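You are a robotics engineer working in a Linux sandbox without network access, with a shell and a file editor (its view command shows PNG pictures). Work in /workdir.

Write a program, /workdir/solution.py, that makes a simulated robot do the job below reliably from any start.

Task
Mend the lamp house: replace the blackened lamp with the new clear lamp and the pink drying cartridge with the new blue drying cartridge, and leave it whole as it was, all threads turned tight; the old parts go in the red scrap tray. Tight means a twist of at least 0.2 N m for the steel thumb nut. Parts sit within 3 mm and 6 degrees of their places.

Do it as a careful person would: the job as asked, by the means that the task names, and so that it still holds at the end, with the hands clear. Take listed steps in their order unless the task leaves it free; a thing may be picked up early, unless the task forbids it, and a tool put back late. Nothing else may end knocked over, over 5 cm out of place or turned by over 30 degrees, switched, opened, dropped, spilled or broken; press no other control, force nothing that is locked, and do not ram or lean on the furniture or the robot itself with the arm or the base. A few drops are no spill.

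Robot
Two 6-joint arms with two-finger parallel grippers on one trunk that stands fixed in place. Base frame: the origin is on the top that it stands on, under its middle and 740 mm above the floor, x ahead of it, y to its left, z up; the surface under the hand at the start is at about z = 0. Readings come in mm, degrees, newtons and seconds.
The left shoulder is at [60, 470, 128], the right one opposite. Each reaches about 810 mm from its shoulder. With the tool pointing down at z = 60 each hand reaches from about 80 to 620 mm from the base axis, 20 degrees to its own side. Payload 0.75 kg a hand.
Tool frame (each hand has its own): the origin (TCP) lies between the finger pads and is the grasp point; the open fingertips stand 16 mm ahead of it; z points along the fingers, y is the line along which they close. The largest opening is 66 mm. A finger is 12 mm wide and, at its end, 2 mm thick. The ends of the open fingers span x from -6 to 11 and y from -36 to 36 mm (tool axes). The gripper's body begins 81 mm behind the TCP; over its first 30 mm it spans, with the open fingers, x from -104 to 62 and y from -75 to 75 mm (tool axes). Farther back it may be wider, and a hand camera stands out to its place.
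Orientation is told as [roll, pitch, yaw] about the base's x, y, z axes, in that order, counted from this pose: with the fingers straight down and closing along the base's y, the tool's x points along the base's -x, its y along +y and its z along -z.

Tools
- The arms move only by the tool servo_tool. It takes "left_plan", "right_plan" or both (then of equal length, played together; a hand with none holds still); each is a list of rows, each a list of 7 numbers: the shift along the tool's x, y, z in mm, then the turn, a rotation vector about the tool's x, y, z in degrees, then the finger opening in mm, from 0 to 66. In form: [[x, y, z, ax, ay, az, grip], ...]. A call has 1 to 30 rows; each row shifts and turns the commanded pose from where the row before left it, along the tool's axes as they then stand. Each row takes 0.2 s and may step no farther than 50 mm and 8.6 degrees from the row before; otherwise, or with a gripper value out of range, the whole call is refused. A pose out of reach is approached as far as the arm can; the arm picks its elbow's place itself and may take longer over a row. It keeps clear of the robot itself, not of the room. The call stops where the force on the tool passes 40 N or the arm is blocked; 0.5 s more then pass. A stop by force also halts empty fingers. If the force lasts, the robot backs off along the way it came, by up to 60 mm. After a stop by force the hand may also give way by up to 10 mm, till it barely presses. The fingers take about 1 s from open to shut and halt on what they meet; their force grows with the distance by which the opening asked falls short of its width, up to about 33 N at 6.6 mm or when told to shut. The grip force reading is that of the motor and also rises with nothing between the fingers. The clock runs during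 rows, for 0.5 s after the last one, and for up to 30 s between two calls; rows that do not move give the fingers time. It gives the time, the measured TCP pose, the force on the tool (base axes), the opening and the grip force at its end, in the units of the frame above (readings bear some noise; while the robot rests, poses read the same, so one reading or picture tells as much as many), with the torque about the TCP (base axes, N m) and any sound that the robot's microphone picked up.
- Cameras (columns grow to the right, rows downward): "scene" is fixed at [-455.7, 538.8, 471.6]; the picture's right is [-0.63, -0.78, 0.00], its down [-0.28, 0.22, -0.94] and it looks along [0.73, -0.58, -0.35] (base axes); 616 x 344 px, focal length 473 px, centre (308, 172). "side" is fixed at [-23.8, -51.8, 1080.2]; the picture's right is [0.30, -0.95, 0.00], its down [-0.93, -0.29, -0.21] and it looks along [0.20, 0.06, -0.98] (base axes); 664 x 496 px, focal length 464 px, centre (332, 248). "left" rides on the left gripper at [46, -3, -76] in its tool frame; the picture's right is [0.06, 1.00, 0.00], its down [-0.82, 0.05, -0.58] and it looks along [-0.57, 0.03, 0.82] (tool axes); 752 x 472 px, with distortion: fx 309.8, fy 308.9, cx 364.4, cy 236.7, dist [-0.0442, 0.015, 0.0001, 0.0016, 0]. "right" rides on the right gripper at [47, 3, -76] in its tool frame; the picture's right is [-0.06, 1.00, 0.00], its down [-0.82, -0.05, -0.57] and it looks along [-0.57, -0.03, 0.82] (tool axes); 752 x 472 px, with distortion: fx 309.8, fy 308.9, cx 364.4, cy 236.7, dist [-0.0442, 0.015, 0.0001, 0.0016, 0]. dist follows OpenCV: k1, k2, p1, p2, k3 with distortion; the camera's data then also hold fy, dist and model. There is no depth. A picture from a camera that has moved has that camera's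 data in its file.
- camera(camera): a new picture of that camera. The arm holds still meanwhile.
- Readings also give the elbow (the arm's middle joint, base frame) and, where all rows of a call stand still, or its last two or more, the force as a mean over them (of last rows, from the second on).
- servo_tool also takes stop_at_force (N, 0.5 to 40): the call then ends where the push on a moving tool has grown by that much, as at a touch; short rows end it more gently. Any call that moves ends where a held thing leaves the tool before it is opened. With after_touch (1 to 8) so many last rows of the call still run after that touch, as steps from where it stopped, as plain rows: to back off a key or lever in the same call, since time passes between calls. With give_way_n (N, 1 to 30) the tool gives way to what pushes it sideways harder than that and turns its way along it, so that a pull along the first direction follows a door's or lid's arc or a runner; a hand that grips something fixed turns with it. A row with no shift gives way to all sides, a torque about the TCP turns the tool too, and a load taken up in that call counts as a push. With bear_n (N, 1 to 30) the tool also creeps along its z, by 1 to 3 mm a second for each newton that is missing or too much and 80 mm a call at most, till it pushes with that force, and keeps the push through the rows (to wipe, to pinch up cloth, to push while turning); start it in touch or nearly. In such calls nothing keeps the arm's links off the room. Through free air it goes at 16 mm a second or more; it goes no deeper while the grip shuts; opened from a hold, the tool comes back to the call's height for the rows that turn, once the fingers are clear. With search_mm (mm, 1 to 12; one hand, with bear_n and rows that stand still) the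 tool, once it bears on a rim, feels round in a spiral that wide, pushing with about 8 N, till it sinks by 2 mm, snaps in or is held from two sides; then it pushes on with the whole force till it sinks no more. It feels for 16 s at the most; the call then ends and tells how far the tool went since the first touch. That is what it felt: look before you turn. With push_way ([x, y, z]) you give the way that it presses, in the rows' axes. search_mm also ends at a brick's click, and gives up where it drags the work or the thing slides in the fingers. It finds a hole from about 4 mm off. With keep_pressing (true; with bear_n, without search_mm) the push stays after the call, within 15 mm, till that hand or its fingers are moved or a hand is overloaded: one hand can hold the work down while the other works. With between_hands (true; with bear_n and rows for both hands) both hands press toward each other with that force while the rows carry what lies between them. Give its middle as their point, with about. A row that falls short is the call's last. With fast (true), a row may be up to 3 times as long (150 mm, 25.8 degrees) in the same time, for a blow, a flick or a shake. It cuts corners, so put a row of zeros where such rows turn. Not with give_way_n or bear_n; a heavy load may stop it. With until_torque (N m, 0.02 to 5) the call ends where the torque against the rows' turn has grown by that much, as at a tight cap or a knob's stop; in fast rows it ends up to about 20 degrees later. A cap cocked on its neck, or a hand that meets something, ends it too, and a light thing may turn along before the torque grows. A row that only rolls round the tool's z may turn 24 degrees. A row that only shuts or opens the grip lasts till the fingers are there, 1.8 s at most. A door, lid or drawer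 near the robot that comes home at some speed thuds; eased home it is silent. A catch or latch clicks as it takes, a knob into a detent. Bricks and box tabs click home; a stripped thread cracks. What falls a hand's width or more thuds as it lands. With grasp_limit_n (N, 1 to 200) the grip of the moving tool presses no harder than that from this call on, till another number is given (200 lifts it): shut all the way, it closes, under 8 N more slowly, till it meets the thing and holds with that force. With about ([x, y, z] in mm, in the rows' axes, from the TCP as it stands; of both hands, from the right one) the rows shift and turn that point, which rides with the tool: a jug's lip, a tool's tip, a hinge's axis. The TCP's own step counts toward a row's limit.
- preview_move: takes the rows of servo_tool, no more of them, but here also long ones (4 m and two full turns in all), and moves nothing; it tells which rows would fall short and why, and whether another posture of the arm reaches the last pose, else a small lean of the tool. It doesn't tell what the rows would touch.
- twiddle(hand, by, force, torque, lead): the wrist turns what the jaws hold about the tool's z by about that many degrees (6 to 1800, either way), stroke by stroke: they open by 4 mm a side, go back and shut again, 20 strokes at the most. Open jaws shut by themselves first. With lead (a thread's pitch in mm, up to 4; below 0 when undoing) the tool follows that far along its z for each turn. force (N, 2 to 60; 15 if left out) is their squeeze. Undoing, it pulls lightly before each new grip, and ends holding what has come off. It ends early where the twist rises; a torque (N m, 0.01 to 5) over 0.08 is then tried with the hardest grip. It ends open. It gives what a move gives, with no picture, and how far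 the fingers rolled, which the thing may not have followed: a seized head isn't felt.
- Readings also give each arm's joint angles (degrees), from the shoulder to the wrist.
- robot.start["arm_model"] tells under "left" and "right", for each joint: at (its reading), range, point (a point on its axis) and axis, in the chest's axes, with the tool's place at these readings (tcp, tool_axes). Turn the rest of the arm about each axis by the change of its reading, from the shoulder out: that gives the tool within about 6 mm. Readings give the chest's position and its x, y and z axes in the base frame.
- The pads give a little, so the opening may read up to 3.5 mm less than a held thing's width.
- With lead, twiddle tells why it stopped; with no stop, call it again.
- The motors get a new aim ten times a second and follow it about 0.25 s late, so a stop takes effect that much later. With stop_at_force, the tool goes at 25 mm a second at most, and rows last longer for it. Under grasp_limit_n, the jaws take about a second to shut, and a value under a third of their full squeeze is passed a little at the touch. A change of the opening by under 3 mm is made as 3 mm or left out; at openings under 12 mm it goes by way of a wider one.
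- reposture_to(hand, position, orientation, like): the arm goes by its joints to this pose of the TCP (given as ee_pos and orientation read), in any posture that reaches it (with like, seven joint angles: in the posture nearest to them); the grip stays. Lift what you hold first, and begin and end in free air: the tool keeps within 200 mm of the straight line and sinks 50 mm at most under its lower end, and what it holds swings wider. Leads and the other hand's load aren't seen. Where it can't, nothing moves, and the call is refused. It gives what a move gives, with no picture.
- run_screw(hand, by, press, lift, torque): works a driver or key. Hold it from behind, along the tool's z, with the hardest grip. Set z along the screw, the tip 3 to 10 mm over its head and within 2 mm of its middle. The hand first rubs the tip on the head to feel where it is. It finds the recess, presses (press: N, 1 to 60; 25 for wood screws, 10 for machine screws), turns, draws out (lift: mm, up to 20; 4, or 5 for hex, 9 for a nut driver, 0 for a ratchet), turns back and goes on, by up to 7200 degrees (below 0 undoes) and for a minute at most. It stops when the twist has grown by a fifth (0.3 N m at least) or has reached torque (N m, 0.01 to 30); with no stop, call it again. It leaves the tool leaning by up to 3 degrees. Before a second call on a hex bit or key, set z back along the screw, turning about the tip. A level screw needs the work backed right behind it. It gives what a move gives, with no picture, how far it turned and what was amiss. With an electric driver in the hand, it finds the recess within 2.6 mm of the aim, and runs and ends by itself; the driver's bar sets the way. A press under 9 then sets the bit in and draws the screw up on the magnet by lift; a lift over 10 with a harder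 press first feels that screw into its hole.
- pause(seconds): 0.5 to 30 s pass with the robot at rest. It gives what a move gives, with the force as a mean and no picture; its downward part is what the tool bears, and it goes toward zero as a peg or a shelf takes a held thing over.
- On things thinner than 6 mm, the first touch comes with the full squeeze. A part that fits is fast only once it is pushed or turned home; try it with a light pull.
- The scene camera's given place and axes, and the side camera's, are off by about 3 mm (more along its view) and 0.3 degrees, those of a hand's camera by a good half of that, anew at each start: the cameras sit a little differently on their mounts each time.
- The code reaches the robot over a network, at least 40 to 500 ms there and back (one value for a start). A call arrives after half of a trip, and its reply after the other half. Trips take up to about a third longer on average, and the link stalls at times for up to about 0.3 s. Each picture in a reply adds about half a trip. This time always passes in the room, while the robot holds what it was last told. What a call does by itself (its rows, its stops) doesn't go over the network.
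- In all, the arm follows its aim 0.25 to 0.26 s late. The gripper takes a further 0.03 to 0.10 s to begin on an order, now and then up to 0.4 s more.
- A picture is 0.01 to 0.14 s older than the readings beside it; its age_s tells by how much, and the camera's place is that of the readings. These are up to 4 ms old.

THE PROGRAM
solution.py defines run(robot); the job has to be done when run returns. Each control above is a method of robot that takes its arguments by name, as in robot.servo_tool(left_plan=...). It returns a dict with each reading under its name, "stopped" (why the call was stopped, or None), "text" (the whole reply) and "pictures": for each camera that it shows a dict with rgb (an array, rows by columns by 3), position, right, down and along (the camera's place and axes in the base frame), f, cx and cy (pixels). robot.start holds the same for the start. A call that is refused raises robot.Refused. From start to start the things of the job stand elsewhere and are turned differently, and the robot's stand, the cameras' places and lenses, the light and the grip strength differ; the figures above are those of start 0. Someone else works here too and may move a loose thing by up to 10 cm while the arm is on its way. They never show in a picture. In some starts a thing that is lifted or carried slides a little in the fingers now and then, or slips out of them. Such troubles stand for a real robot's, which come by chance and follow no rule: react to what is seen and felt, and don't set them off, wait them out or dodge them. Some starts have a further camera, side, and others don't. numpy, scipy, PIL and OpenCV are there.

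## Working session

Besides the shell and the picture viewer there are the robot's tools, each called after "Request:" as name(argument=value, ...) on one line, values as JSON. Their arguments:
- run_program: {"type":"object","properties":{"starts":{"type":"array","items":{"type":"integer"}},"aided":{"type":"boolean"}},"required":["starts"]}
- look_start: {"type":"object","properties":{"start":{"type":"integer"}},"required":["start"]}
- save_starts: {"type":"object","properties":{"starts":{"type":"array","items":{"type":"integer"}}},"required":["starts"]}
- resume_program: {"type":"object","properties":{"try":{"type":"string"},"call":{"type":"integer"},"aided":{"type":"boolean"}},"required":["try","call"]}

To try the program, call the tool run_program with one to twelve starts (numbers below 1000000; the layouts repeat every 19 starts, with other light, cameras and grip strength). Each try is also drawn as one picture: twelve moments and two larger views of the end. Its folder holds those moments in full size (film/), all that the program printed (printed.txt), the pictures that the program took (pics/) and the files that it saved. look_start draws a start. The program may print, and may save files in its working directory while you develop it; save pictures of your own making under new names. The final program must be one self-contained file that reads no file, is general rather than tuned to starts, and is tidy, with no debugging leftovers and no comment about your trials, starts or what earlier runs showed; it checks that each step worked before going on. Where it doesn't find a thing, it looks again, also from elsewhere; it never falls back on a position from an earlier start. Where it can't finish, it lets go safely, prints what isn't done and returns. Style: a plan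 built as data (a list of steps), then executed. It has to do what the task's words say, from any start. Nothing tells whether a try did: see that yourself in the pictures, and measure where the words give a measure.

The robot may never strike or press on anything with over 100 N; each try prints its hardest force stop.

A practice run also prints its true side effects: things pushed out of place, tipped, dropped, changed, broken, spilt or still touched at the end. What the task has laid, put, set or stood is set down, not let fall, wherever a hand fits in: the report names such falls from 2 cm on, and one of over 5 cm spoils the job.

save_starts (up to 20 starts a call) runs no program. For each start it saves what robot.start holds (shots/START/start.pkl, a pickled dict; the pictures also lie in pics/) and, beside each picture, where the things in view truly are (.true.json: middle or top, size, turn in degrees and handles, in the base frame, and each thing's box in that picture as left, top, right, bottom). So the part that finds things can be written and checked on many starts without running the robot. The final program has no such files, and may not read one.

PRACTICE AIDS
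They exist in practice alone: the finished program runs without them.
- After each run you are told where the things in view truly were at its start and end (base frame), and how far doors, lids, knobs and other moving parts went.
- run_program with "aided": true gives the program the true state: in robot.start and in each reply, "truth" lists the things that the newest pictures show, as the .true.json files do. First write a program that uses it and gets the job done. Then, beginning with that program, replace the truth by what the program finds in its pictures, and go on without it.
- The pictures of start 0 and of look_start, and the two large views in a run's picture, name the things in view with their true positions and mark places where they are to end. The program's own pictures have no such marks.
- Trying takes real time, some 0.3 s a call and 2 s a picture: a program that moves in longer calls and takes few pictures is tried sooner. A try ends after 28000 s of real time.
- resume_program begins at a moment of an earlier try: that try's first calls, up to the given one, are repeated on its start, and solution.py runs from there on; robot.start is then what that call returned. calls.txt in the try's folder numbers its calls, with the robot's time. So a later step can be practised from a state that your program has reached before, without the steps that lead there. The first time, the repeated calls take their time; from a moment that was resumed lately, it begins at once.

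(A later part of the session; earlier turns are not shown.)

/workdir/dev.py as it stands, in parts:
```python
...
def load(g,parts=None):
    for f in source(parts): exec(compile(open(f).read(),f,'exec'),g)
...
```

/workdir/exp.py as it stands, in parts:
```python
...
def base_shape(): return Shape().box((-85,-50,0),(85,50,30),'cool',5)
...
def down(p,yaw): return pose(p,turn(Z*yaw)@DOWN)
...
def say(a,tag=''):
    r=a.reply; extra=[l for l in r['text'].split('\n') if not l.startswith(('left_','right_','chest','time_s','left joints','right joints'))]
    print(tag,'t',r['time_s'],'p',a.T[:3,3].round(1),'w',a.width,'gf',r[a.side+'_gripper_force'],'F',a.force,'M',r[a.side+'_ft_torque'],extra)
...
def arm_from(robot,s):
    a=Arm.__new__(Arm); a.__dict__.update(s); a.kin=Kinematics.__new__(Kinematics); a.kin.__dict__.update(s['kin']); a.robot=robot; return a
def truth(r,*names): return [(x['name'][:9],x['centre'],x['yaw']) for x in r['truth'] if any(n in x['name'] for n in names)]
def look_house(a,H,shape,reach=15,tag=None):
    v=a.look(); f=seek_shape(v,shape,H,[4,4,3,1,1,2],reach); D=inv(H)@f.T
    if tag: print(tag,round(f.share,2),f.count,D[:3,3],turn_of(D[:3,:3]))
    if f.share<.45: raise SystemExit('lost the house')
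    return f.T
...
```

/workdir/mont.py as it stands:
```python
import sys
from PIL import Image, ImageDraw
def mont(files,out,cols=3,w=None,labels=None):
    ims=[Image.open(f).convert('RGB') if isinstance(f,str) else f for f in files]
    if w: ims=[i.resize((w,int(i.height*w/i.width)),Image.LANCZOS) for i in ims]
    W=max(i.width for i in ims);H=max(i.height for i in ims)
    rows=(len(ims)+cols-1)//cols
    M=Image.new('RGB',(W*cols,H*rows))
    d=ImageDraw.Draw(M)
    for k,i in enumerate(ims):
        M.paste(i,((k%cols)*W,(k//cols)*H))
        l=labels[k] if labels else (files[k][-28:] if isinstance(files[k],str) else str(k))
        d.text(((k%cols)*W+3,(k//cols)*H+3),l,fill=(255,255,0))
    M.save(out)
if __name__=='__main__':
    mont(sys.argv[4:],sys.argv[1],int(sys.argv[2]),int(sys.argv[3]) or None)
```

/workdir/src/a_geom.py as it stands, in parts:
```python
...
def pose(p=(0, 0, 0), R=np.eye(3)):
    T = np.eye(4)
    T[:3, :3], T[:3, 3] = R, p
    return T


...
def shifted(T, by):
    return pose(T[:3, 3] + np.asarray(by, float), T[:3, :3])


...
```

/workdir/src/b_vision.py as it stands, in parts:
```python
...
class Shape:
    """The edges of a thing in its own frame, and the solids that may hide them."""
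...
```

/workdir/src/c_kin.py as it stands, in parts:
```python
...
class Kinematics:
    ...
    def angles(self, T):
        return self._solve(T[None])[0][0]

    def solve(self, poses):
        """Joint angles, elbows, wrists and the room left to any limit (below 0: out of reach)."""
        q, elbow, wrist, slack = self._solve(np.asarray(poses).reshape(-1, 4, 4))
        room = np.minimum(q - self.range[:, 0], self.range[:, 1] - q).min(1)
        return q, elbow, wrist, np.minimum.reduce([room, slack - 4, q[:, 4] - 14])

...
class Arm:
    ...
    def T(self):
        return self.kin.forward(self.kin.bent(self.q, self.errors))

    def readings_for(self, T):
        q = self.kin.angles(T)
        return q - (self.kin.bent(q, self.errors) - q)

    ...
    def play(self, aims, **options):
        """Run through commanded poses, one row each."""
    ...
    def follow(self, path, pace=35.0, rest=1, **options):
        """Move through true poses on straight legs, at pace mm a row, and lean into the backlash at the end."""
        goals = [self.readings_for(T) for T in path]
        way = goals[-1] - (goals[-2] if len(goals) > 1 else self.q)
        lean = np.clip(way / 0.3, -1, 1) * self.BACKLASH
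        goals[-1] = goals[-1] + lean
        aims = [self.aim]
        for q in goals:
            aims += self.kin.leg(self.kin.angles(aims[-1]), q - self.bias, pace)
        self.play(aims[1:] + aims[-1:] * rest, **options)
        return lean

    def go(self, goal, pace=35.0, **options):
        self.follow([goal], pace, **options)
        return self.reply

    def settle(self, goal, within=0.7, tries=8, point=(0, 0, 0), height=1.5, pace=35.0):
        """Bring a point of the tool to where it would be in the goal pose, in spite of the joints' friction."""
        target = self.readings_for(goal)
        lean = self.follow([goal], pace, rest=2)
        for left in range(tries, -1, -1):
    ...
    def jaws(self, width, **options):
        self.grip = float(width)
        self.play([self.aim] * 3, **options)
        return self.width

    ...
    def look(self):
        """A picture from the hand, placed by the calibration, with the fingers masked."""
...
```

Request:
run_program(starts=[15], aided=true)

```text
start 15: the program ran to its end; ended at 375 s after 271 calls; force stops 0; side effects: none; picture: runs/016_start15/film.png
truly, at the start (base frame, mm): lamp house base middle [152.0, 45.0, 52.0], turned -75.0 degrees; lamp hood middle [157.0, 46.0, 75.0], turned -75.0 degrees; blue drying cartridge middle [118.0, -113.0, 10.0], turned -4.0 degrees; clear lamp middle [361.0, -214.0, 14.0], turned -57.0 degrees; steel thumb nut middle [145.0, 93.0, 104.0], turned -75.0 degrees; steel thumb nut middle [169.0, 0.0, 104.0], turned -75.0 degrees; lamp scrap top [80.0, -240.0, 4.0], turned -90.0 degrees; leaflet middle [448.0, 81.0, 133.0], turned -74.0 degrees; spares holder middle [230.0, -240.0, 10.0], turned -90.0 degrees; red scrap tray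 middle [80.0, -240.0, 15.0], turned -90.0 degrees
truly, at the end (base frame, mm): lamp house base middle [152.0, 46.0, 52.0], turned -75.0 degrees; lamp hood middle [94.0, 235.0, 45.0], turned -75.0 degrees; blue drying cartridge middle [118.0, -113.0, 10.0], turned -4.0 degrees; clear lamp middle [361.0, -214.0, 14.0], turned -57.0 degrees; steel thumb nut middle [254.0, 28.0, 9.0], turned -1.0 degrees; blackened lamp middle [153.0, 64.0, 59.0], turned -75.0 degrees; pink drying cartridge middle [162.0, 27.0, 54.0], turned -75.0 degrees; lamp scrap top [80.0, -240.0, 4.0], turned -90.0 degrees; leaflet middle [448.0, 81.0, 133.0], turned -74.0 degrees; spares holder middle [230.0, -240.0, 10.0], turned -90.0 degrees; red scrap tray middle [80.0, -240.0, 15.0], turned -90.0 degrees
.0], 93.0), ('steel thu', [169.0, 0.0, 104.0], -75.0)]
6 2 [ 0.55  1.37 -0.32] w 24.8 24.8 dz 2.9 [-0.2  2.3 -3.1] -0.08 None [('steel thu', [144.0, 95.0, 113.0], 63.0), ('steel thu', [169.0, 0.0, 104.0], -75.0)]
7 2 [-0.74  1.67  0.84] w 0.0 0.0 dz 14.0 [ 0.1  0.5 -4.4] -0.05 None [('steel thu', [210.0, 642.0, 5.0], -72.0), ('steel thu', [169.0, 0.0, 104.0], -75.0)]
down t 160.8 p [235.2 111.5  25. ] w 0.0 gf 26.5 F [ 0.4 -0.8  2.8] M [0.11, -0.01, -0.05] []
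0 1 [0.6  0.9  0.19] w 24.2 24.2 dz 0.8 [ 1.5  0.5 -5.2] -0.12 None [('steel thu', [210.0, 642.0, 5.0], -72.0), ('steel thu', [169.0, 0.0, 105.0], -106.0)]
1 2 [ 0.69  1.19 -0.25] w 24.2 24.2 dz 0.6 [ 2.5 -5.7  0.8] -0.11 None [('steel thu', [210.0, 642.0, 5.0], -72.0), ('steel thu', [169.0, 0.0, 106.0], -138.0)]
2 1 [ 0.3   0.83 -0.14] w 24.2 24.2 dz 0.7 [ 0.6  4.6 -0.5] -0.08 None [('steel thu', [210.0, 642.0, 5.0], -72.0), ('steel thu', [169.0, 0.0, 107.0], -168.0)]
3 2 [-0.59  1.6   0.43] w 24.2 24.2 dz 1.1 [ 0.7 -0.8 -3.6] -0.11 None [('steel thu', [210.0, 642.0, 5.0], -72.0), ('steel thu', [169.0, 0.0, 108.0], 162.0)]
4 2 [-0.48  1.13  0.85] w 24.2 24.2 dz 1.2 [ 4.3 -9.2  1.6] -0.07 None [('steel thu', [210.0, 642.0, 5.0], -72.0), ('steel thu', [169.0, 1.0, 109.0], 132.0)]
5 2 [0.6  1.71 0.44] w 24.2 24.2 dz 1.0 [ 0.7 -3.7 -8.5] -0.11 None [('steel thu', [210.0, 642.0, 5.0], -72.0), ('steel thu', [169.0, 1.0, 110.0], 102.0)]
6 2 [0.36 1.97 0.11] w 24.2 24.2 dz 8.8 [ 1.1  1.  -4.1] -0.09 None [('steel thu', [210.0, 642.0, 5.0], -72.0), ('steel thu', [168.0, 2.0, 119.0], 72.0)]
down t 302.8 p [255.   24.9  29.5] w 24.2 gf 33.1 F [ 0.6 -1.2  2.3] M [0.06, 0.07, -0.06] []
True
hood t 324.7 p [159.6  40.2 120. ] w 9.3 gf 32.9 F [-0.1 -2.   0.6] M [-0.1, -0.02, 0.07] []
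[159.5   39.62 140.7 ] [ 0.3 -0.2 -5.5]
[159.67  36.78 168.09] [-0.6 -0.2 -6. ]
[160.15  35.82 197.17] [ 0.  -0.5 -6.6]
[160.85  34.57 231.98] [-1.1  6.5 -5.6]
down t 340.4 p [100.6 228.5  88.8] w 9.3 gf 33.1 F [-0.5 -0.2 -1.6] M [-0.28, -0.05, 0.0] ["stopped in row 21 (left hand): the force on the tool changed by as much as was asked; the commanded pose now lies on the row's line, as far along as the tool got"]
look  0.91 126 [ 1.05 -0.03 -0.77] [-0.01  0.07  0.02]
look  0.65 118 [-2.4  -0.87  1.06] [-0.72 -0.13  0.07]
look  0.61 104 [ 3.02 -5.37  0.06] [ 0.39  0.09 -0.17]
look  0.89 110 [-1.19  5.8  -0.28] [ 0.15 -0.03  0.04]
look  0.7 105 [-1.41 -0.07  0.3 ] [-0.2  -0.11  0.09]
look  0.75 132 [ 4.19 -5.92 -5.97] [ 0.35 -0.3  -0.09]
```

```bash
cd /workdir && grep -v '^cal' runs/016*/printed.txt | sed -n 6,24p | cut -c1-230; ls runs/016*/pics | grep png | tail -32| tr '\n' ' '; tail -1 runs/016*/calls.txt
```

```text
0 1 [-0.32  1.14  0.38] w 24.2 24.2 dz 0.7 [ 1.  -3.4  4.4] -0.1 None [('steel thu', [145.0, 93.0, 105.0], -106.0), ('steel thu', [169.0, 0.0, 104.0], -75.0)]
1 2 [0.43 0.81 0.29] w 24.2 24.2 dz 0.7 [ 2.7 -5.2  0.6] -0.11 None [('steel thu', [145.0, 93.0, 106.0], -137.0), ('steel thu', [169.0, 0.0, 104.0], -75.0)]
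2 1 [0.   1.25 0.03] w 24.2 24.2 dz 0.8 [1.2 6.6 2. ] -0.14 None [('steel thu', [145.0, 93.0, 107.0], -168.0), ('steel thu', [169.0, 0.0, 104.0], -75.0)]
3 2 [-0.09  2.16  1.  ] w 24.2 24.2 dz 0.7 [  0.8   0.  -12.8] -0.13 None [('steel thu', [145.0, 93.0, 108.0], 163.0), ('steel thu', [169.0, 0.0, 104.0], -75.0)]
4 2 [-0.42  1.57 -0.76] w 24.8 24.8 dz 1.2 [ 0.3  1.6 -9.3] -0.18 None [('steel thu', [145.0, 93.0, 109.0], 123.0), ('steel thu', [169.0, 0.0, 104.0], -75.0)]
5 2 [-0.09  1.42  0.01] w 24.8 24.8 dz 1.1 [ 1.7 -0.4 -6.4] -0.11 None [('steel thu', [145.0, 93.0, 110.0], 93.0), ('steel thu', [169.0, 0.0, 104.0], -75.0)]
6 2 [ 0.55  1.37 -0.32] w 24.8 24.8 dz 2.9 [-0.2  2.3 -3.1] -0.08 None [('steel thu', [144.0, 95.0, 113.0], 63.0), ('steel thu', [169.0, 0.0, 104.0], -75.0)]
7 2 [-0.74  1.67  0.84] w 0.0 0.0 dz 14.0 [ 0.1  0.5 -4.4] -0.05 None [('steel thu', [210.0, 642.0, 5.0], -72.0), ('steel thu', [169.0, 0.0, 104.0], -75.0)]
down t 160.8 p [235.2 111.5  25. ] w 0.0 gf 26.5 F [ 0.4 -0.8  2.8] M [0.11, -0.01, -0.05] []
0 1 [0.6  0.9  0.19] w 24.2 24.2 dz 0.8 [ 1.5  0.5 -5.2] -0.12 None [('steel thu', [210.0, 642.0, 5.0], -72.0), ('steel thu', [169.0, 0.0, 105.0], -106.0)]
1 2 [ 0.69  1.19 -0.25] w 24.2 24.2 dz 0.6 [ 2.5 -5.7  0.8] -0.11 None [('steel thu', [210.0, 642.0, 5.0], -72.0), ('steel thu', [169.0, 0.0, 106.0], -138.0)]
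2 1 [ 0.3   0.83 -0.14] w 24.2 24.2 dz 0.7 [ 0.6  4.6 -0.5] -0.08 None [('steel thu', [210.0, 642.0, 5.0], -72.0), ('steel thu', [169.0, 0.0, 107.0], -168.0)]
3 2 [-0.59  1.6   0.43] w 24.2 24.2 dz 1.1 [ 0.7 -0.8 -3.6] -0.11 None [('steel thu', [210.0, 642.0, 5.0], -72.0), ('steel thu', [169.0, 0.0, 108.0], 162.0)]
4 2 [-0.48  1.13  0.85] w 24.2 24.2 dz 1.2 [ 4.3 -9.2  1.6] -0.07 None [('steel thu', [210.0, 642.0, 5.0], -72.0), ('steel thu', [169.0, 1.0, 109.0], 132.0)]
5 2 [0.6  1.71 0.44] w 24.2 24.2 dz 1.0 [ 0.7 -3.7 -8.5] -0.11 None [('steel thu', [210.0, 642.0, 5.0], -72.0), ('steel thu', [169.0, 1.0, 110.0], 102.0)]
6 2 [0.36 1.97 0.11] w 24.2 24.2 dz 8.8 [ 1.1  1.  -4.1] -0.09 None [('steel thu', [210.0, 642.0, 5.0], -72.0), ('steel thu', [168.0, 2.0, 119.0], 72.0)]
down t 302.8 p [255.   24.9  29.5] w 24.2 gf 33.1 F [ 0.6 -1.2  2.3] M [0.06, 0.07, -0.06] []
True
hood t 324.7 p [159.6  40.2 120. ] w 9.3 gf 32.9 F [-0.1 -2.   0.6] M [-0.1, -0.02, 0.07] []
209_left.png 213_left.png 224_left.png 226_left.png 228_left.png 231_left.png 240_left.png 242_left.png 244_left.png 247_left.png 249_left.png 253_left.png 255_left.png 258_left.png 260_left.png 262_left.png 267_left.png 277_left.png 279_left.png 281_left.png 284_left.png 285_scene.png 289_left.png 292_left.png 295_left.png 298_left.png 300_left.png 302_left.png 304_left.png 307_left.png 308_scene.png 309_side.png 271 374.8 s servo_tool
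```

```bash
cd /workdir && P=runs/016_start15/pics; python3 mont.py v/b.png 2 752 $P/298_left.png $P/300_left.png $P/302_left.png $P/307_left.png $P/284_left.png $P/258_left.png
```

```text
(no output)
```

View /workdir/v/b.png

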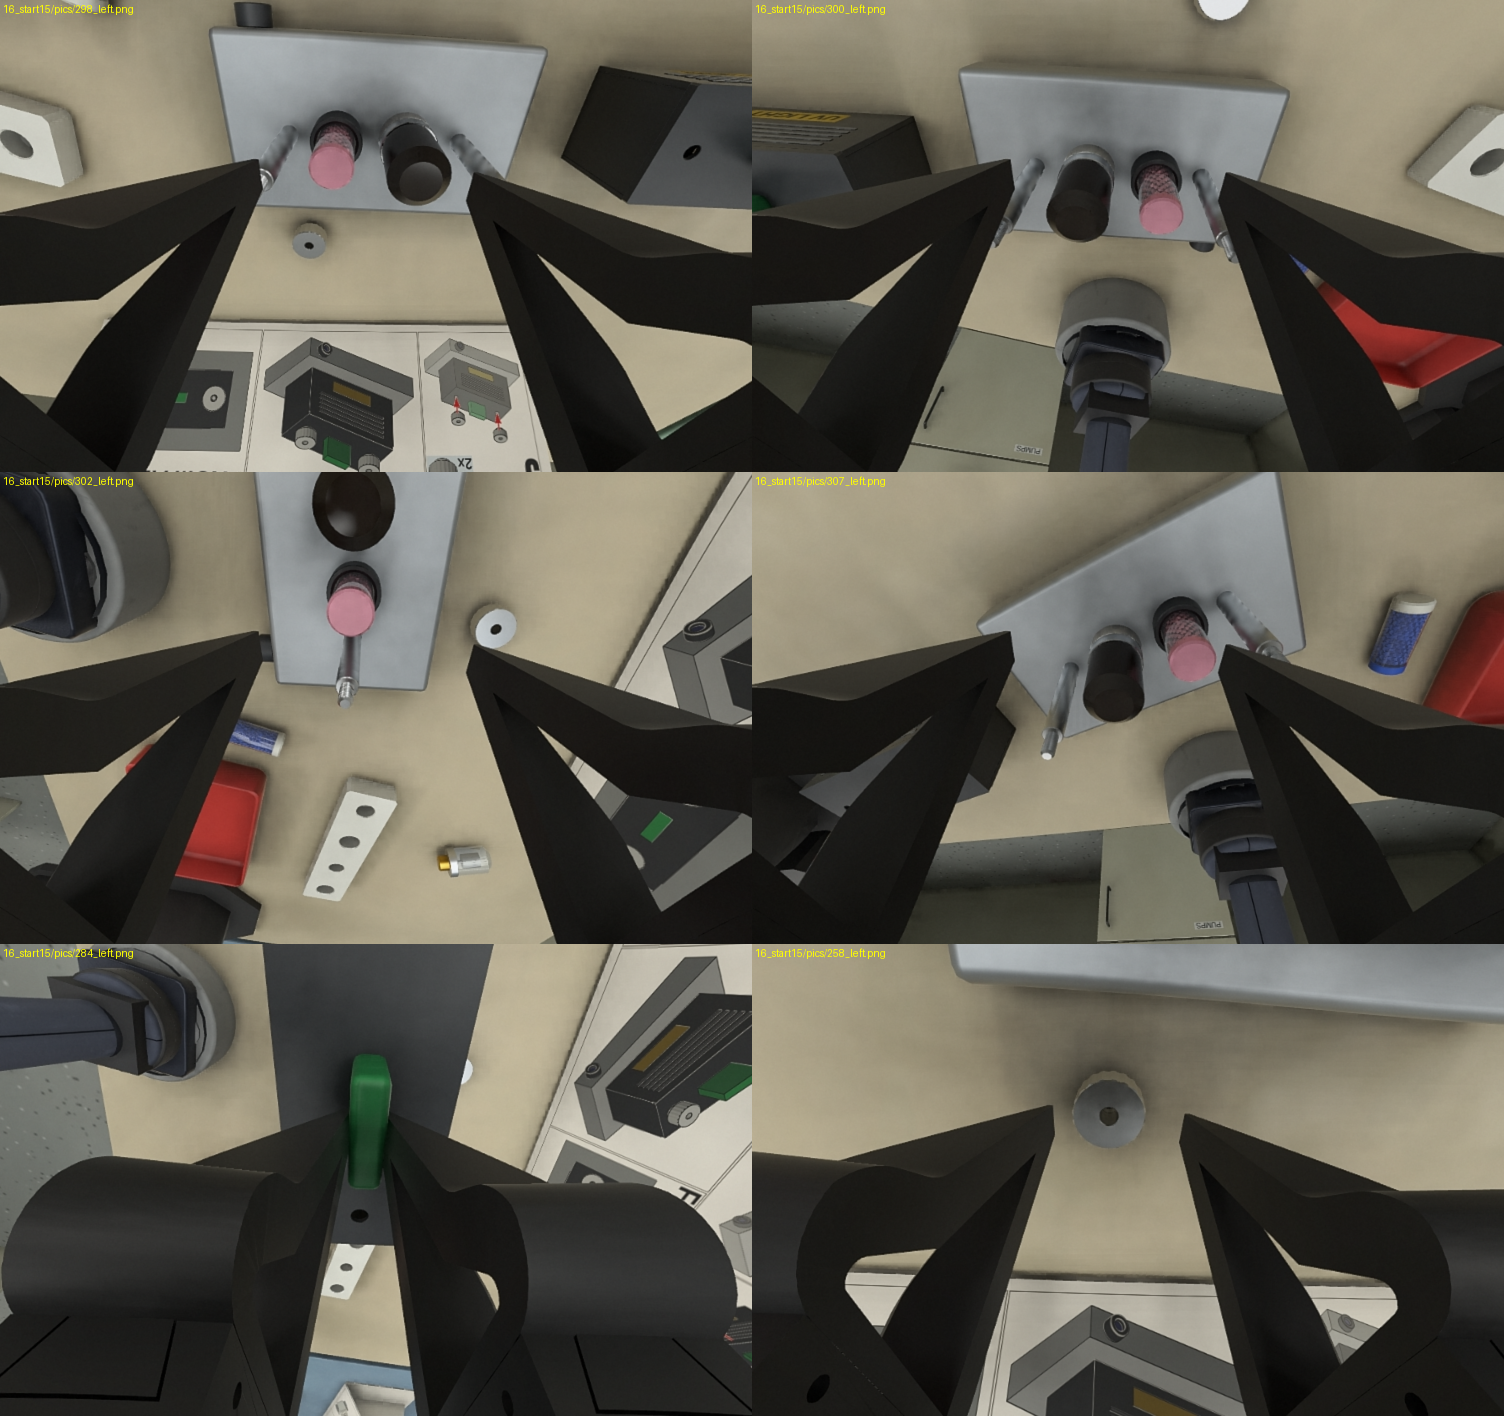

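```bash
cd /workdir
python3 - <<'E'
s=open('/workdir/src/c_kin.py').read()
s=s.replace('''        self.follow([goal], pace, **options)
        return self.reply
''','''        self.follow([goal], pace, **options)
        return self.reply

    def relearn(self):
        """In free air and at rest: take note of how far the arm hangs off its aim."""
        self.bias = self.q - self.kin.angles(self.aim)
''')
open('/workdir/src/c_kin.py','w').write(s)
E
cat > solution.py <<'E'
import sys; sys.path.insert(0,'/workdir')
from exp import *
def run(robot):
    S=pickle.load(open('/workdir/state_open15.pkl','rb')); a=arm_from(robot,S['a']); H=S['H']
    G=lambda x,y,z,yaw:H@down((x,y,z),yaw)
    posts=Shape().rod(-48,0,30,92,4).rod(48,0,30,92,4)
    a.go(G(0,-20,170,90),rest=2); a.relearn(); H=look_house(a,H,base_shape(),25,'h')
    for name,x,z,w in(('pink',19.5,76,34),('black',-19,82,44)):
        a.grip=w
        yaw=0 if x<0 else 180
        a.settle(G(x,0,135,yaw)@pose((-2.5,0,0))); H=look_house(a,H,base_shape(),15,'h')
        a.settle(G(x,0,z,yaw)@pose((-2.5,0,0)),pace=10); a.look()
        a.jaws(0); say(a,'shut'); A=a.aim; z0=a.T[2,3]
        for d in range(3,40,3):
            a.play([shifted(A,(0,0,d))]*2); r=robot.camera(camera='left')
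            print(d,round(a.T[2,3]-z0,1),a.force[2],a.width,truth(r,name,'base'),[l for l in a.reply['text'].split('\n') if 'sound' in l or 'heard' in l])
            if a.T[2,3]-z0>14: break
        a.go(G(x,0,150,yaw),pace=10); a.look()
        a.go(G(x,0,150,90)); a.look(); a.go(G(x,25,150,90)); a.look(); a.go(G(x,-40,150,90)); a.look()
        a.settle(G(x,0,z+30,yaw)@pose((-2.5,0,0))); a.look()
        a.settle(G(x,0,z+18,yaw)@pose((-2.5,0,0))); a.look(); A=a.aim
        for d in range(3,50,3):
            a.play([shifted(A,(0,0,-d))]*2); r=robot.camera(camera='left')
            print(d,round(a.T[2,3]-z0,1),a.force,truth(r,name),[l for l in a.reply['text'].split('\n') if not l.startswith(('left','right','chest','time'))])
            if a.force[2]>28 or (name=='pink' and a.force[2]>16): break
        a.play([shifted(A,(0,0,-18))]*2); a.jaws(w); a.go(G(x,0,150,yaw),pace=10)
E
```

```text
(no output)
```

Request:
resume_program(try="runs/016_start15", call=271, aided=true)

```text
start 15: the program crashed; ended at 515 s after 91 calls; force stops 0; side effects: none; picture: runs/017_start15/film.png
truly, at the start (base frame, mm): lamp house base middle [152.0, 45.0, 52.0], turned -75.0 degrees; lamp hood middle [157.0, 46.0, 75.0], turned -75.0 degrees; blue drying cartridge middle [118.0, -113.0, 10.0], turned -4.0 degrees; clear lamp middle [361.0, -214.0, 14.0], turned -57.0 degrees; steel thumb nut middle [145.0, 93.0, 104.0], turned -75.0 degrees; steel thumb nut middle [169.0, 0.0, 104.0], turned -75.0 degrees; lamp scrap top [80.0, -240.0, 4.0], turned -90.0 degrees; leaflet middle [448.0, 81.0, 133.0], turned -74.0 degrees; spares holder middle [230.0, -240.0, 10.0], turned -90.0 degrees; red scrap tray middle [80.0, -240.0, 15.0], turned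 -90.0 degrees
truly, at the end (base frame, mm): lamp house base middle [154.0, 48.0, 52.0], turned -77.0 degrees; lamp hood middle [94.0, 235.0, 45.0], turned -75.0 degrees; blue drying cartridge middle [118.0, -113.0, 10.0], turned -4.0 degrees; clear lamp middle [361.0, -214.0, 14.0], turned -57.0 degrees; steel thumb nut middle [210.0, 642.0, 5.0], turned -72.0 degrees; steel thumb nut middle [254.0, 28.0, 9.0], turned -1.0 degrees; blackened lamp middle [155.0, 66.0, 59.0], turned -79.0 degrees; pink drying cartridge middle [164.0, 29.0, 54.0], turned -77.0 degrees; lamp scrap top [80.0, -240.0, 4.0], turned -90.0 degrees; spares holder middle [230.0, -240.0, 10.0], turned -90.0 degrees; red scrap tray middle [80.0, -240.0, 15.0], turned -90.0 degrees; leaflet middle [448.0, 81.0, 133.0], turned -74.0 degrees
h 0.62 117 [-4.62  5.4   5.65] [-0.57  0.04  0.01]
h 0.91 94 [ 0.48 -1.53 -0.22] [ 0.25 -0.4   0.03]
shut t 407.1 p [79.4 43.9 99.3] w 0.0 gf 26.1 F [ 0.5 -0.7  2.9] M [-0.05, 0.33, 0.12] []
3 -1.1 -1.4 0.0 [('lamp hous', [154.0, 48.0, 52.0], -77.0)] []
6 -0.9 -1.7 0.0 [('lamp hous', [154.0, 48.0, 52.0], -77.0)] []
9 -0.0 -3.8 0.0 [('lamp hous', [154.0, 48.0, 52.0], -77.0)] []
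12 3.3 -2.8 0.0 [('lamp hous', [154.0, 48.0, 52.0], -77.0)] []
15 6.5 -2.6 0.0 [('lamp hous', [154.0, 48.0, 52.0], -77.0)] []
18 9.6 -3.0 0.0 [('lamp hous', [154.0, 48.0, 52.0], -77.0)] []
21 14.2 -2.4 0.0 [('lamp hous', [154.0, 48.0, 52.0], -77.0)] []
3 182.7 [15.7 -5.3 -3.4] [] []
6 182.8 [10.   0.2 -2. ] [] ['stops so far: 1', 'stopped in row 1 (left hand): the arm was blocked; the commanded pose is now the measured one']
Traceback (most recent call last):
  File "solution.py", line 23, in run
    a.play([shifted(A,(0,0,-d))]*2); r=robot.camera(camera='left')
    ~~~~~~^^^^^^^^^^^^^^^^^^^^^^^^^
  File "/workdir/src/c_kin.py", line 145, in play
    self.take(self.robot.servo_tool(**{self.side + "_plan": rows}, **options))
              ~~~~~~~~~~~~~~~~~~~~~^^^^^^^^^^^^^^^^^^^^^^^^^^^^^^^^^^^^^^^^^^
Refused: row 1 steps farther than a row can; nothing moved
```

```bash
cd /workdir && head -34 runs/017*/printed.txt | cut -c1-200; ls runs/017*/pics | grep png | tr '\n' ' '| sed 's/_left.png//g'
```

```text
h 0.62 117 [-4.62  5.4   5.65] [-0.57  0.04  0.01]
h 0.91 94 [ 0.48 -1.53 -0.22] [ 0.25 -0.4   0.03]
shut t 407.1 p [79.4 43.9 99.3] w 0.0 gf 26.1 F [ 0.5 -0.7  2.9] M [-0.05, 0.33, 0.12] []
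3 -1.1 -1.4 0.0 [('lamp hous', [154.0, 48.0, 52.0], -77.0)] []
6 -0.9 -1.7 0.0 [('lamp hous', [154.0, 48.0, 52.0], -77.0)] []
9 -0.0 -3.8 0.0 [('lamp hous', [154.0, 48.0, 52.0], -77.0)] []
12 3.3 -2.8 0.0 [('lamp hous', [154.0, 48.0, 52.0], -77.0)] []
15 6.5 -2.6 0.0 [('lamp hous', [154.0, 48.0, 52.0], -77.0)] []
18 9.6 -3.0 0.0 [('lamp hous', [154.0, 48.0, 52.0], -77.0)] []
21 14.2 -2.4 0.0 [('lamp hous', [154.0, 48.0, 52.0], -77.0)] []
3 182.7 [15.7 -5.3 -3.4] [] []
6 182.8 [10.   0.2 -2. ] [] ['stops so far: 1', 'stopped in row 1 (left hand): the arm was blocked; the commanded pose is now the measured one']
Traceback (most recent call last):
  File "solution.py", line 23, in run
    a.play([shifted(A,(0,0,-d))]*2); r=robot.camera(camera='left')
    ~~~~~~^^^^^^^^^^^^^^^^^^^^^^^^^
  File "/workdir/src/c_kin.py", line 145, in play
    self.take(self.robot.servo_tool(**{self.side + "_plan": rows}, **options))
              ~~~~~~~~~~~~~~~~~~~~~^^^^^^^^^^^^^^^^^^^^^^^^^^^^^^^^^^^^^^^^^^
Refused: row 1 steps farther than a row can; nothing moved
313 325 335 338 340 342 345 347 349 351 353 356 359 363 381 402 404 406 
```

```bash
cd /workdir && python3 - <<'E'
s=open('/workdir/src/c_kin.py').read()
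s=s.replace('''        goals = [self.readings_for(T) for T in path]
''','''        assert self.kin.solve(path)[3].min() > 0, "out of reach"
        goals = [self.readings_for(T) for T in path]
''')
open('/workdir/src/c_kin.py','w').write(s)
s=open('/workdir/solution.py').read()
s=s.replace("yaw=0 if x<0 else 180","yaw=0").replace("a.go(G(0,-20,170,90),rest=2)","a.go(G(0,0,175,0),rest=2)")
s=s.replace("[l for l in a.reply['text'].split('\\n') if 'sound' in l or 'heard' in l]","[l for l in a.reply['text'].split('\\n') if not l.startswith(('left','right','chest','time'))]")
open('/workdir/solution.py','w').write(s)
E
```

```text
(no output)
```

Request:
resume_program(try="runs/016_start15", call=271, aided=true)

```text
start 15: the program ran to its end; ended at 497 s after 147 calls; force stops 0; side effects: none; picture: runs/018_start15/film.png
truly, at the start (base frame, mm): lamp house base middle [152.0, 45.0, 52.0], turned -75.0 degrees; lamp hood middle [157.0, 46.0, 75.0], turned -75.0 degrees; blue drying cartridge middle [118.0, -113.0, 10.0], turned -4.0 degrees; clear lamp middle [361.0, -214.0, 14.0], turned -57.0 degrees; steel thumb nut middle [145.0, 93.0, 104.0], turned -75.0 degrees; steel thumb nut middle [169.0, 0.0, 104.0], turned -75.0 degrees; lamp scrap top [80.0, -240.0, 4.0], turned -90.0 degrees; leaflet middle [448.0, 81.0, 133.0], turned -74.0 degrees; spares holder middle [230.0, -240.0, 10.0], turned -90.0 degrees; red scrap tray middle [80.0, -240.0, 15.0], turned -90.0 degrees
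truly, at the end (base frame, mm): lamp house base middle [151.0, 50.0, 52.0], turned -75.0 degrees; lamp hood middle [94.0, 235.0, 45.0], turned -75.0 degrees; blue drying cartridge middle [118.0, -113.0, 10.0], turned -4.0 degrees; clear lamp middle [361.0, -214.0, 14.0], turned -57.0 degrees; steel thumb nut middle [254.0, 28.0, 9.0], turned -1.0 degrees; blackened lamp middle [68.0, 43.0, 17.0], turned -166.0 degrees; pink drying cartridge middle [161.0, 26.0, 62.0], turned -75.0 degrees; lamp scrap top [80.0, -240.0, 4.0], turned -90.0 degrees; leaflet middle [448.0, 81.0, 133.0], turned -74.0 degrees; spares holder middle [230.0, -240.0, 10.0], turned -90.0 degrees; red scrap tray middle [80.0, -240.0, 15.0], turned -90.0 degrees
], -75.0)] []
6 13.3 [-1.1  6.2  2. ] [('pink dryi', [164.0, 25.0, 67.0], -75.0)] []
9 13.3 [-0.8  2.6  6. ] [('pink dryi', [164.0, 25.0, 67.0], -75.0)] []
12 13.2 [-1.9  2.8 10.5] [('pink dryi', [163.0, 25.0, 67.0], -75.0)] []
15 13.2 [-1.1  1.7 14.7] [('pink dryi', [164.0, 24.0, 68.0], -75.0)] []
18 13.3 [-2.   7.2 15.9] [('pink dryi', [163.0, 24.0, 68.0], -75.0)] []
21 13.4 [-1.7  6.  18.4] [('pink dryi', [164.0, 22.0, 68.0], -75.0)] []
h 0.96 113 [ 0.46  0.54 -0.58] [-0.   -0.09 -0.03]
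shut t 444.1 p [153.9  60.1  81.6] w 26.4 gf 32.4 F [-2.9  2.7  1.2] M [-0.07, -0.07, 0.09] []
3 0.0 -3.1 26.4 [('lamp hous', [152.0, 46.0, 52.0], -75.0), ('blackened', [153.0, 64.0, 59.0], -75.0)] []
6 0.0 -9.0 26.4 [('lamp hous', [152.0, 46.0, 52.0], -75.0), ('blackened', [153.0, 64.0, 59.0], -75.0)] []
9 -0.1 -13.2 26.4 [('lamp hous', [152.0, 47.0, 52.0], -75.0), ('blackened', [152.0, 65.0, 59.0], -75.0)] []
12 0.0 -15.7 26.4 [('lamp hous', [151.0, 50.0, 52.0], -75.0), ('blackened', [152.0, 67.0, 59.0], -75.0)] []
15 4.0 -4.0 26.4 [('lamp hous', [151.0, 50.0, 52.0], -75.0), ('blackened', [152.0, 68.0, 63.0], -75.0)] ['heard: pop']
18 6.6 -4.5 26.4 [('lamp hous', [151.0, 50.0, 52.0], -75.0), ('blackened', [152.0, 68.0, 66.0], -75.0)] []
21 8.9 -4.2 26.4 [('lamp hous', [151.0, 50.0, 52.0], -75.0), ('blackened', [152.0, 69.0, 68.0], -75.0)] []
24 12.2 -4.8 26.4 [('lamp hous', [151.0, 50.0, 52.0], -75.0), ('blackened', [152.0, 69.0, 71.0], -75.0)] []
27 15.2 -4.1 26.4 [('lamp hous', [151.0, 50.0, 52.0], -75.0), ('blackened', [152.0, 69.0, 75.0], -75.0)] []
3 17.6 [-0.3 -0.8 -1.6] [('blackened', [155.0, 61.0, 77.0], -75.0)] []
6 17.6 [ 0.5 -1.3  0.7] [('blackened', [155.0, 59.0, 77.0], -75.0)] []
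9 17.7 [ 0.2 -2.7  1.2] [('blackened', [156.0, 57.0, 77.0], -75.0)] []
12 16.2 [ 0.4 -1.3  2.1] [('blackened', [156.0, 57.0, 75.0], -75.0)] []
15 13.5 [ 0.7 -0.5  3.5] [('blackened', [156.0, 57.0, 72.0], -75.0)] []
18 11.3 [ 0.8 -1.6  8. ] [('blackened', [156.0, 56.0, 70.0], -75.0)] []
21 11.3 [ 0.3 -0.2 11.9] [('blackened', [156.0, 56.0, 70.0], -75.0)] []
24 11.4 [-0.2  1.7 13.3] [('blackened', [156.0, 55.0, 70.0], -75.0)] []
27 11.2 [ 1.2 -1.4 17.1] [('blackened', [156.0, 54.0, 70.0], -75.0)] []
30 11.1 [ 1.2  1.  18.8] [('blackened', [156.0, 53.0, 70.0], -75.0)] []
33 10.8 [ 0.2  1.3 23. ] [('blackened', [157.0, 53.0, 70.0], -75.0)] []
36 10.7 [ 0.6  2.4 25.7] [('blackened', [157.0, 52.0, 70.0], -75.0)] []
39 10.6 [ 0.   2.1 29.1] [('blackened', [157.0, 52.0, 70.0], -75.0)] []
```

```bash
cd /workdir && head -24 runs/018*/printed.txt | cut -c1-200; ls runs/018*/pics | grep png | tr '\n' ' '| sed 's/_left.png//g'
```

```text
h 0.91 127 [-2.56  6.52  5.03] [0.04 0.45 0.04]
h 0.92 85 [-0.26 -0.33  0.7 ] [-0.09 -0.05  0.01]
shut t 388.6 p [163.2  22.5  75.9] w 18.6 gf 32.7 F [-2.5  7.1  0.5] M [-0.09, -0.07, 0.09] []
3 0.0 -4.2 18.6 [('lamp hous', [152.0, 46.0, 52.0], -75.0), ('pink dryi', [162.0, 27.0, 54.0], -75.0)] []
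6 -0.0 -8.7 18.6 [('lamp hous', [152.0, 46.0, 52.0], -75.0), ('pink dryi', [162.0, 27.0, 54.0], -75.0)] []
9 0.3 -10.1 18.6 [('lamp hous', [152.0, 46.0, 52.0], -75.0), ('pink dryi', [162.0, 27.0, 55.0], -75.0)] []
12 1.7 -12.3 18.6 [('lamp hous', [152.0, 46.0, 52.0], -75.0), ('pink dryi', [162.0, 27.0, 56.0], -75.0)] []
15 2.1 -13.2 18.6 [('lamp hous', [152.0, 46.0, 52.0], -75.0), ('pink dryi', [162.0, 27.0, 56.0], -75.0)] []
18 3.5 -15.1 18.6 [('lamp hous', [152.0, 46.0, 52.0], -75.0), ('pink dryi', [162.0, 28.0, 58.0], -75.0)] []
21 5.8 -12.8 18.6 [('lamp hous', [152.0, 46.0, 52.0], -75.0), ('pink dryi', [162.0, 28.0, 60.0], -75.0)] []
24 7.5 -13.4 18.6 [('lamp hous', [152.0, 46.0, 52.0], -75.0), ('pink dryi', [162.0, 28.0, 62.0], -75.0)] []
27 10.2 -9.9 18.6 [('lamp hous', [152.0, 46.0, 52.0], -75.0), ('pink dryi', [162.0, 28.0, 64.0], -75.0)] []
30 18.1 -4.4 18.6 [('lamp hous', [152.0, 46.0, 52.0], -75.0), ('pink dryi', [162.0, 28.0, 72.0], -75.0)] []
3 14.8 [-1.8  7.   0.1] [('pink dryi', [163.0, 26.0, 69.0], -75.0)] []
6 13.3 [-1.1  6.2  2. ] [('pink dryi', [164.0, 25.0, 67.0], -75.0)] []
9 13.3 [-0.8  2.6  6. ] [('pink dryi', [164.0, 25.0, 67.0], -75.0)] []
12 13.2 [-1.9  2.8 10.5] [('pink dryi', [163.0, 25.0, 67.0], -75.0)] []
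15 13.2 [-1.1  1.7 14.7] [('pink dryi', [164.0, 24.0, 68.0], -75.0)] []
18 13.3 [-2.   7.2 15.9] [('pink dryi', [163.0, 24.0, 68.0], -75.0)] []
21 13.4 [-1.7  6.  18.4] [('pink dryi', [164.0, 22.0, 68.0], -75.0)] []
h 0.96 113 [ 0.46  0.54 -0.58] [-0.   -0.09 -0.03]
shut t 444.1 p [153.9  60.1  81.6] w 26.4 gf 32.4 F [-2.9  2.7  1.2] M [-0.07, -0.07, 0.09] []
3 0.0 -3.1 26.4 [('lamp hous', [152.0, 46.0, 52.0], -75.0), ('blackened', [153.0, 64.0, 59.0], -75.0)] []
6 0.0 -9.0 26.4 [('lamp hous', [152.0, 46.0, 52.0], -75.0), ('blackened', [153.0, 64.0, 59.0], -75.0)] []
314 320 324 327 330 332 334 336 338 340 342 344 346 348 350 352 354 360 365 367 369 371 373 375 377 379 387 393 396 398 400 402 404 406 408 410 412 414 417 419 421 428 434 436 438 440 442 444 447 449 451 453 455 457 459 461 
```

```bash
cd /workdir && P=runs/018_start15/pics; python3 mont.py v/b.png 2 752 $P/350_left.png $P/352_left.png $P/354_left.png $P/360_left.png $P/417_left.png $P/419_left.png $P/421_left.png $P/428_left.png
```

```text
(no output)
```

View /workdir/v/b.png

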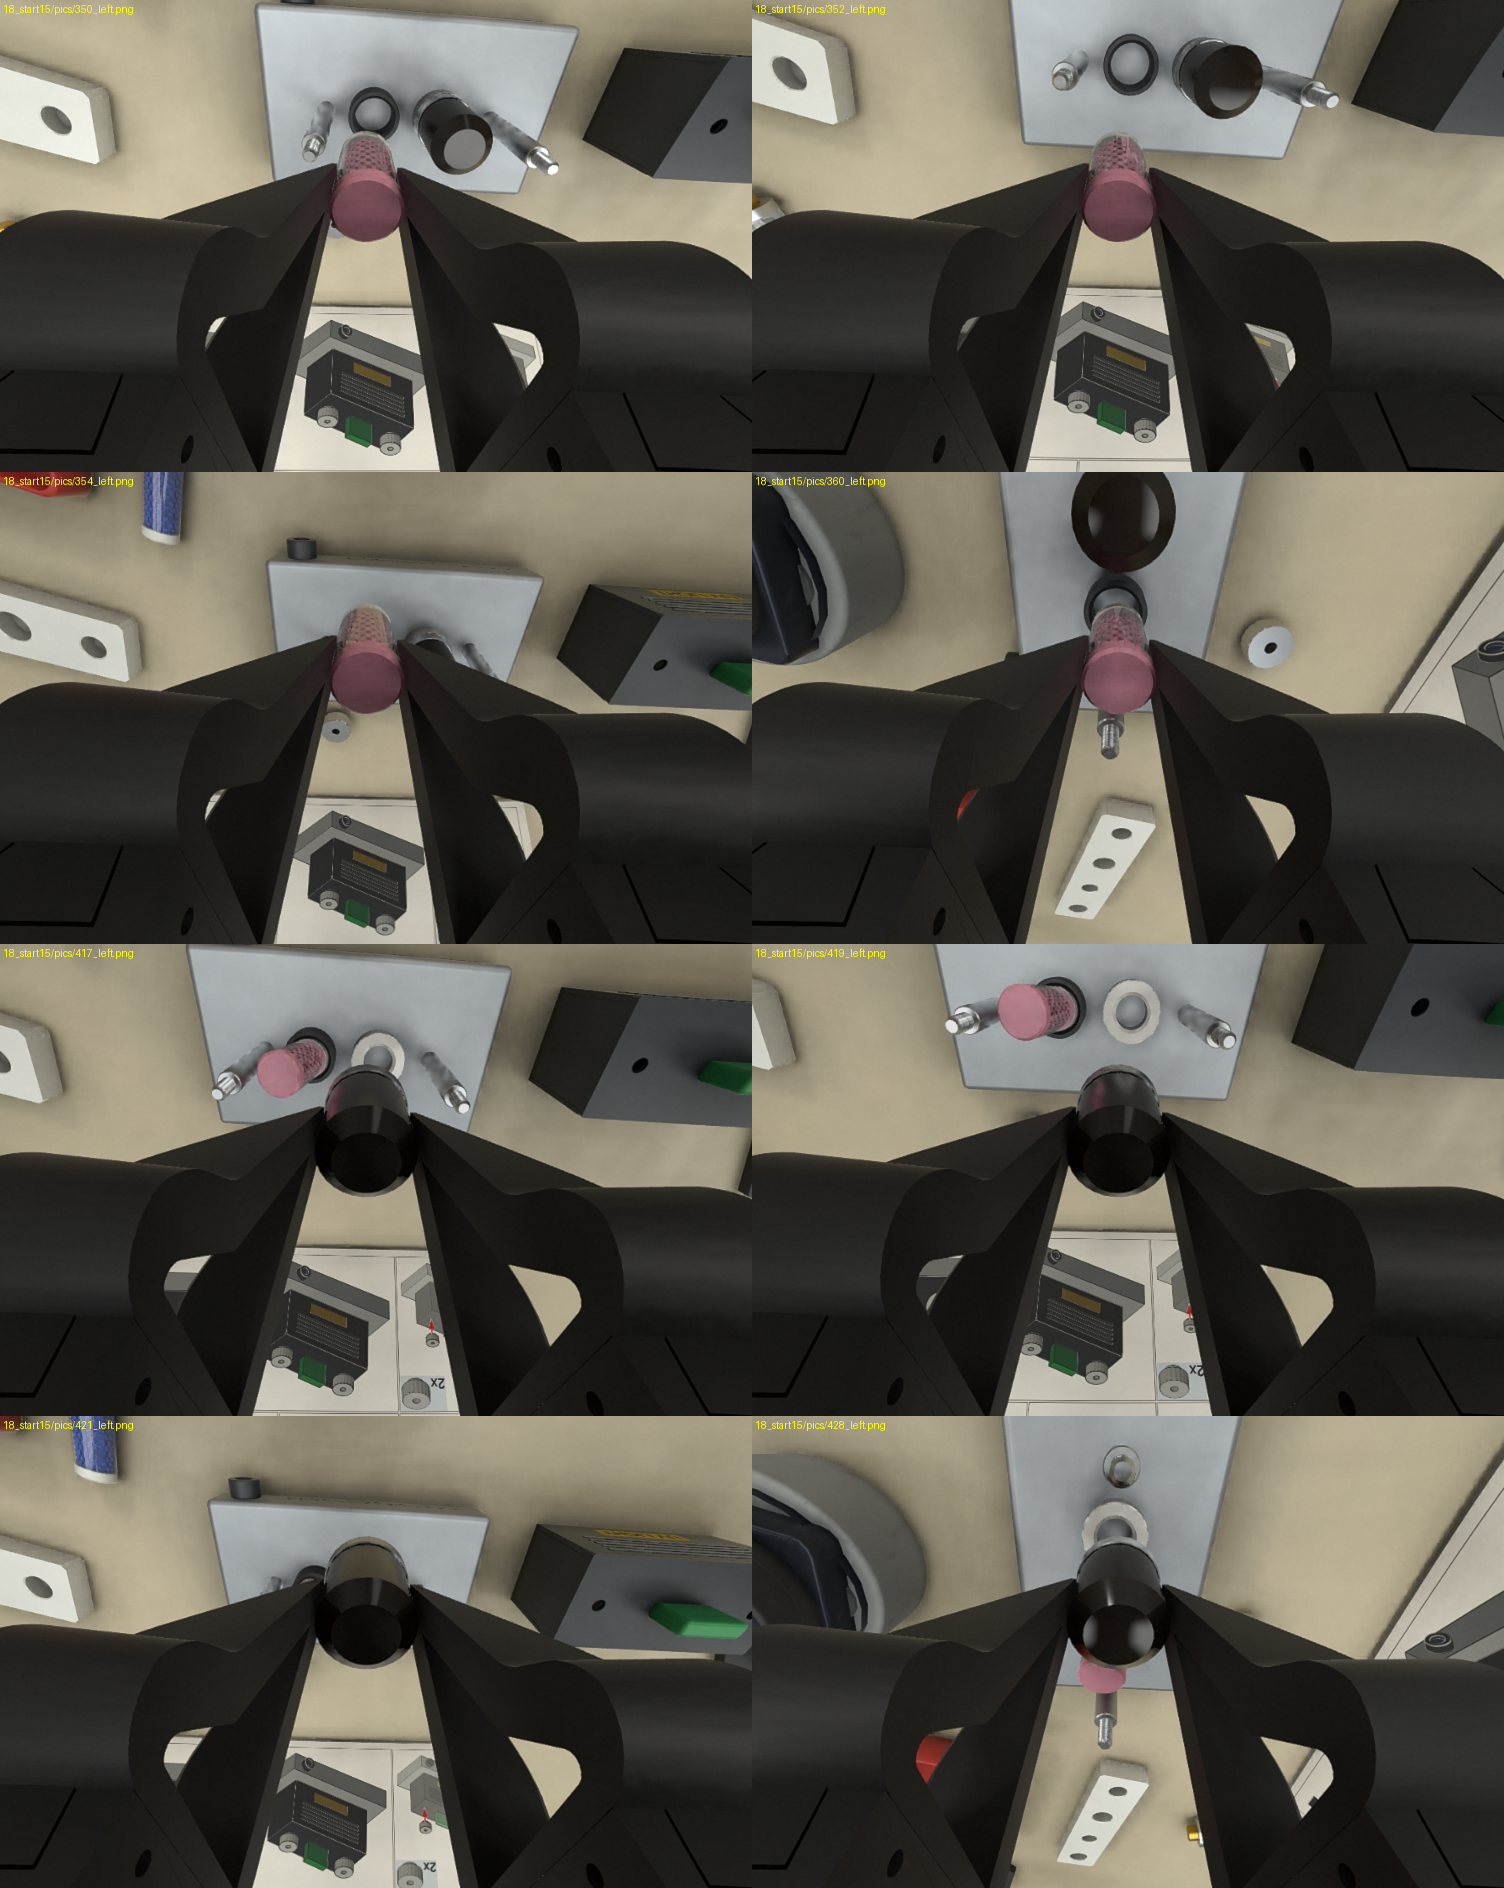

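```bash
cd /workdir
ls shots/0 shots/0/pics; python3 mont.py v/b.png 5 400 $(for i in $(seq 0 19); do echo shots/$i/pics/000_side.png; done)
```

```text
shots/0:
pics
start.pkl

shots/0/pics:
000_left.json
000_left.png
000_left.true.json
000_right.json
000_right.png
000_right.true.json
000_scene.json
000_scene.png
000_scene.true.json
000_side.json
000_side.png
000_side.true.json
```

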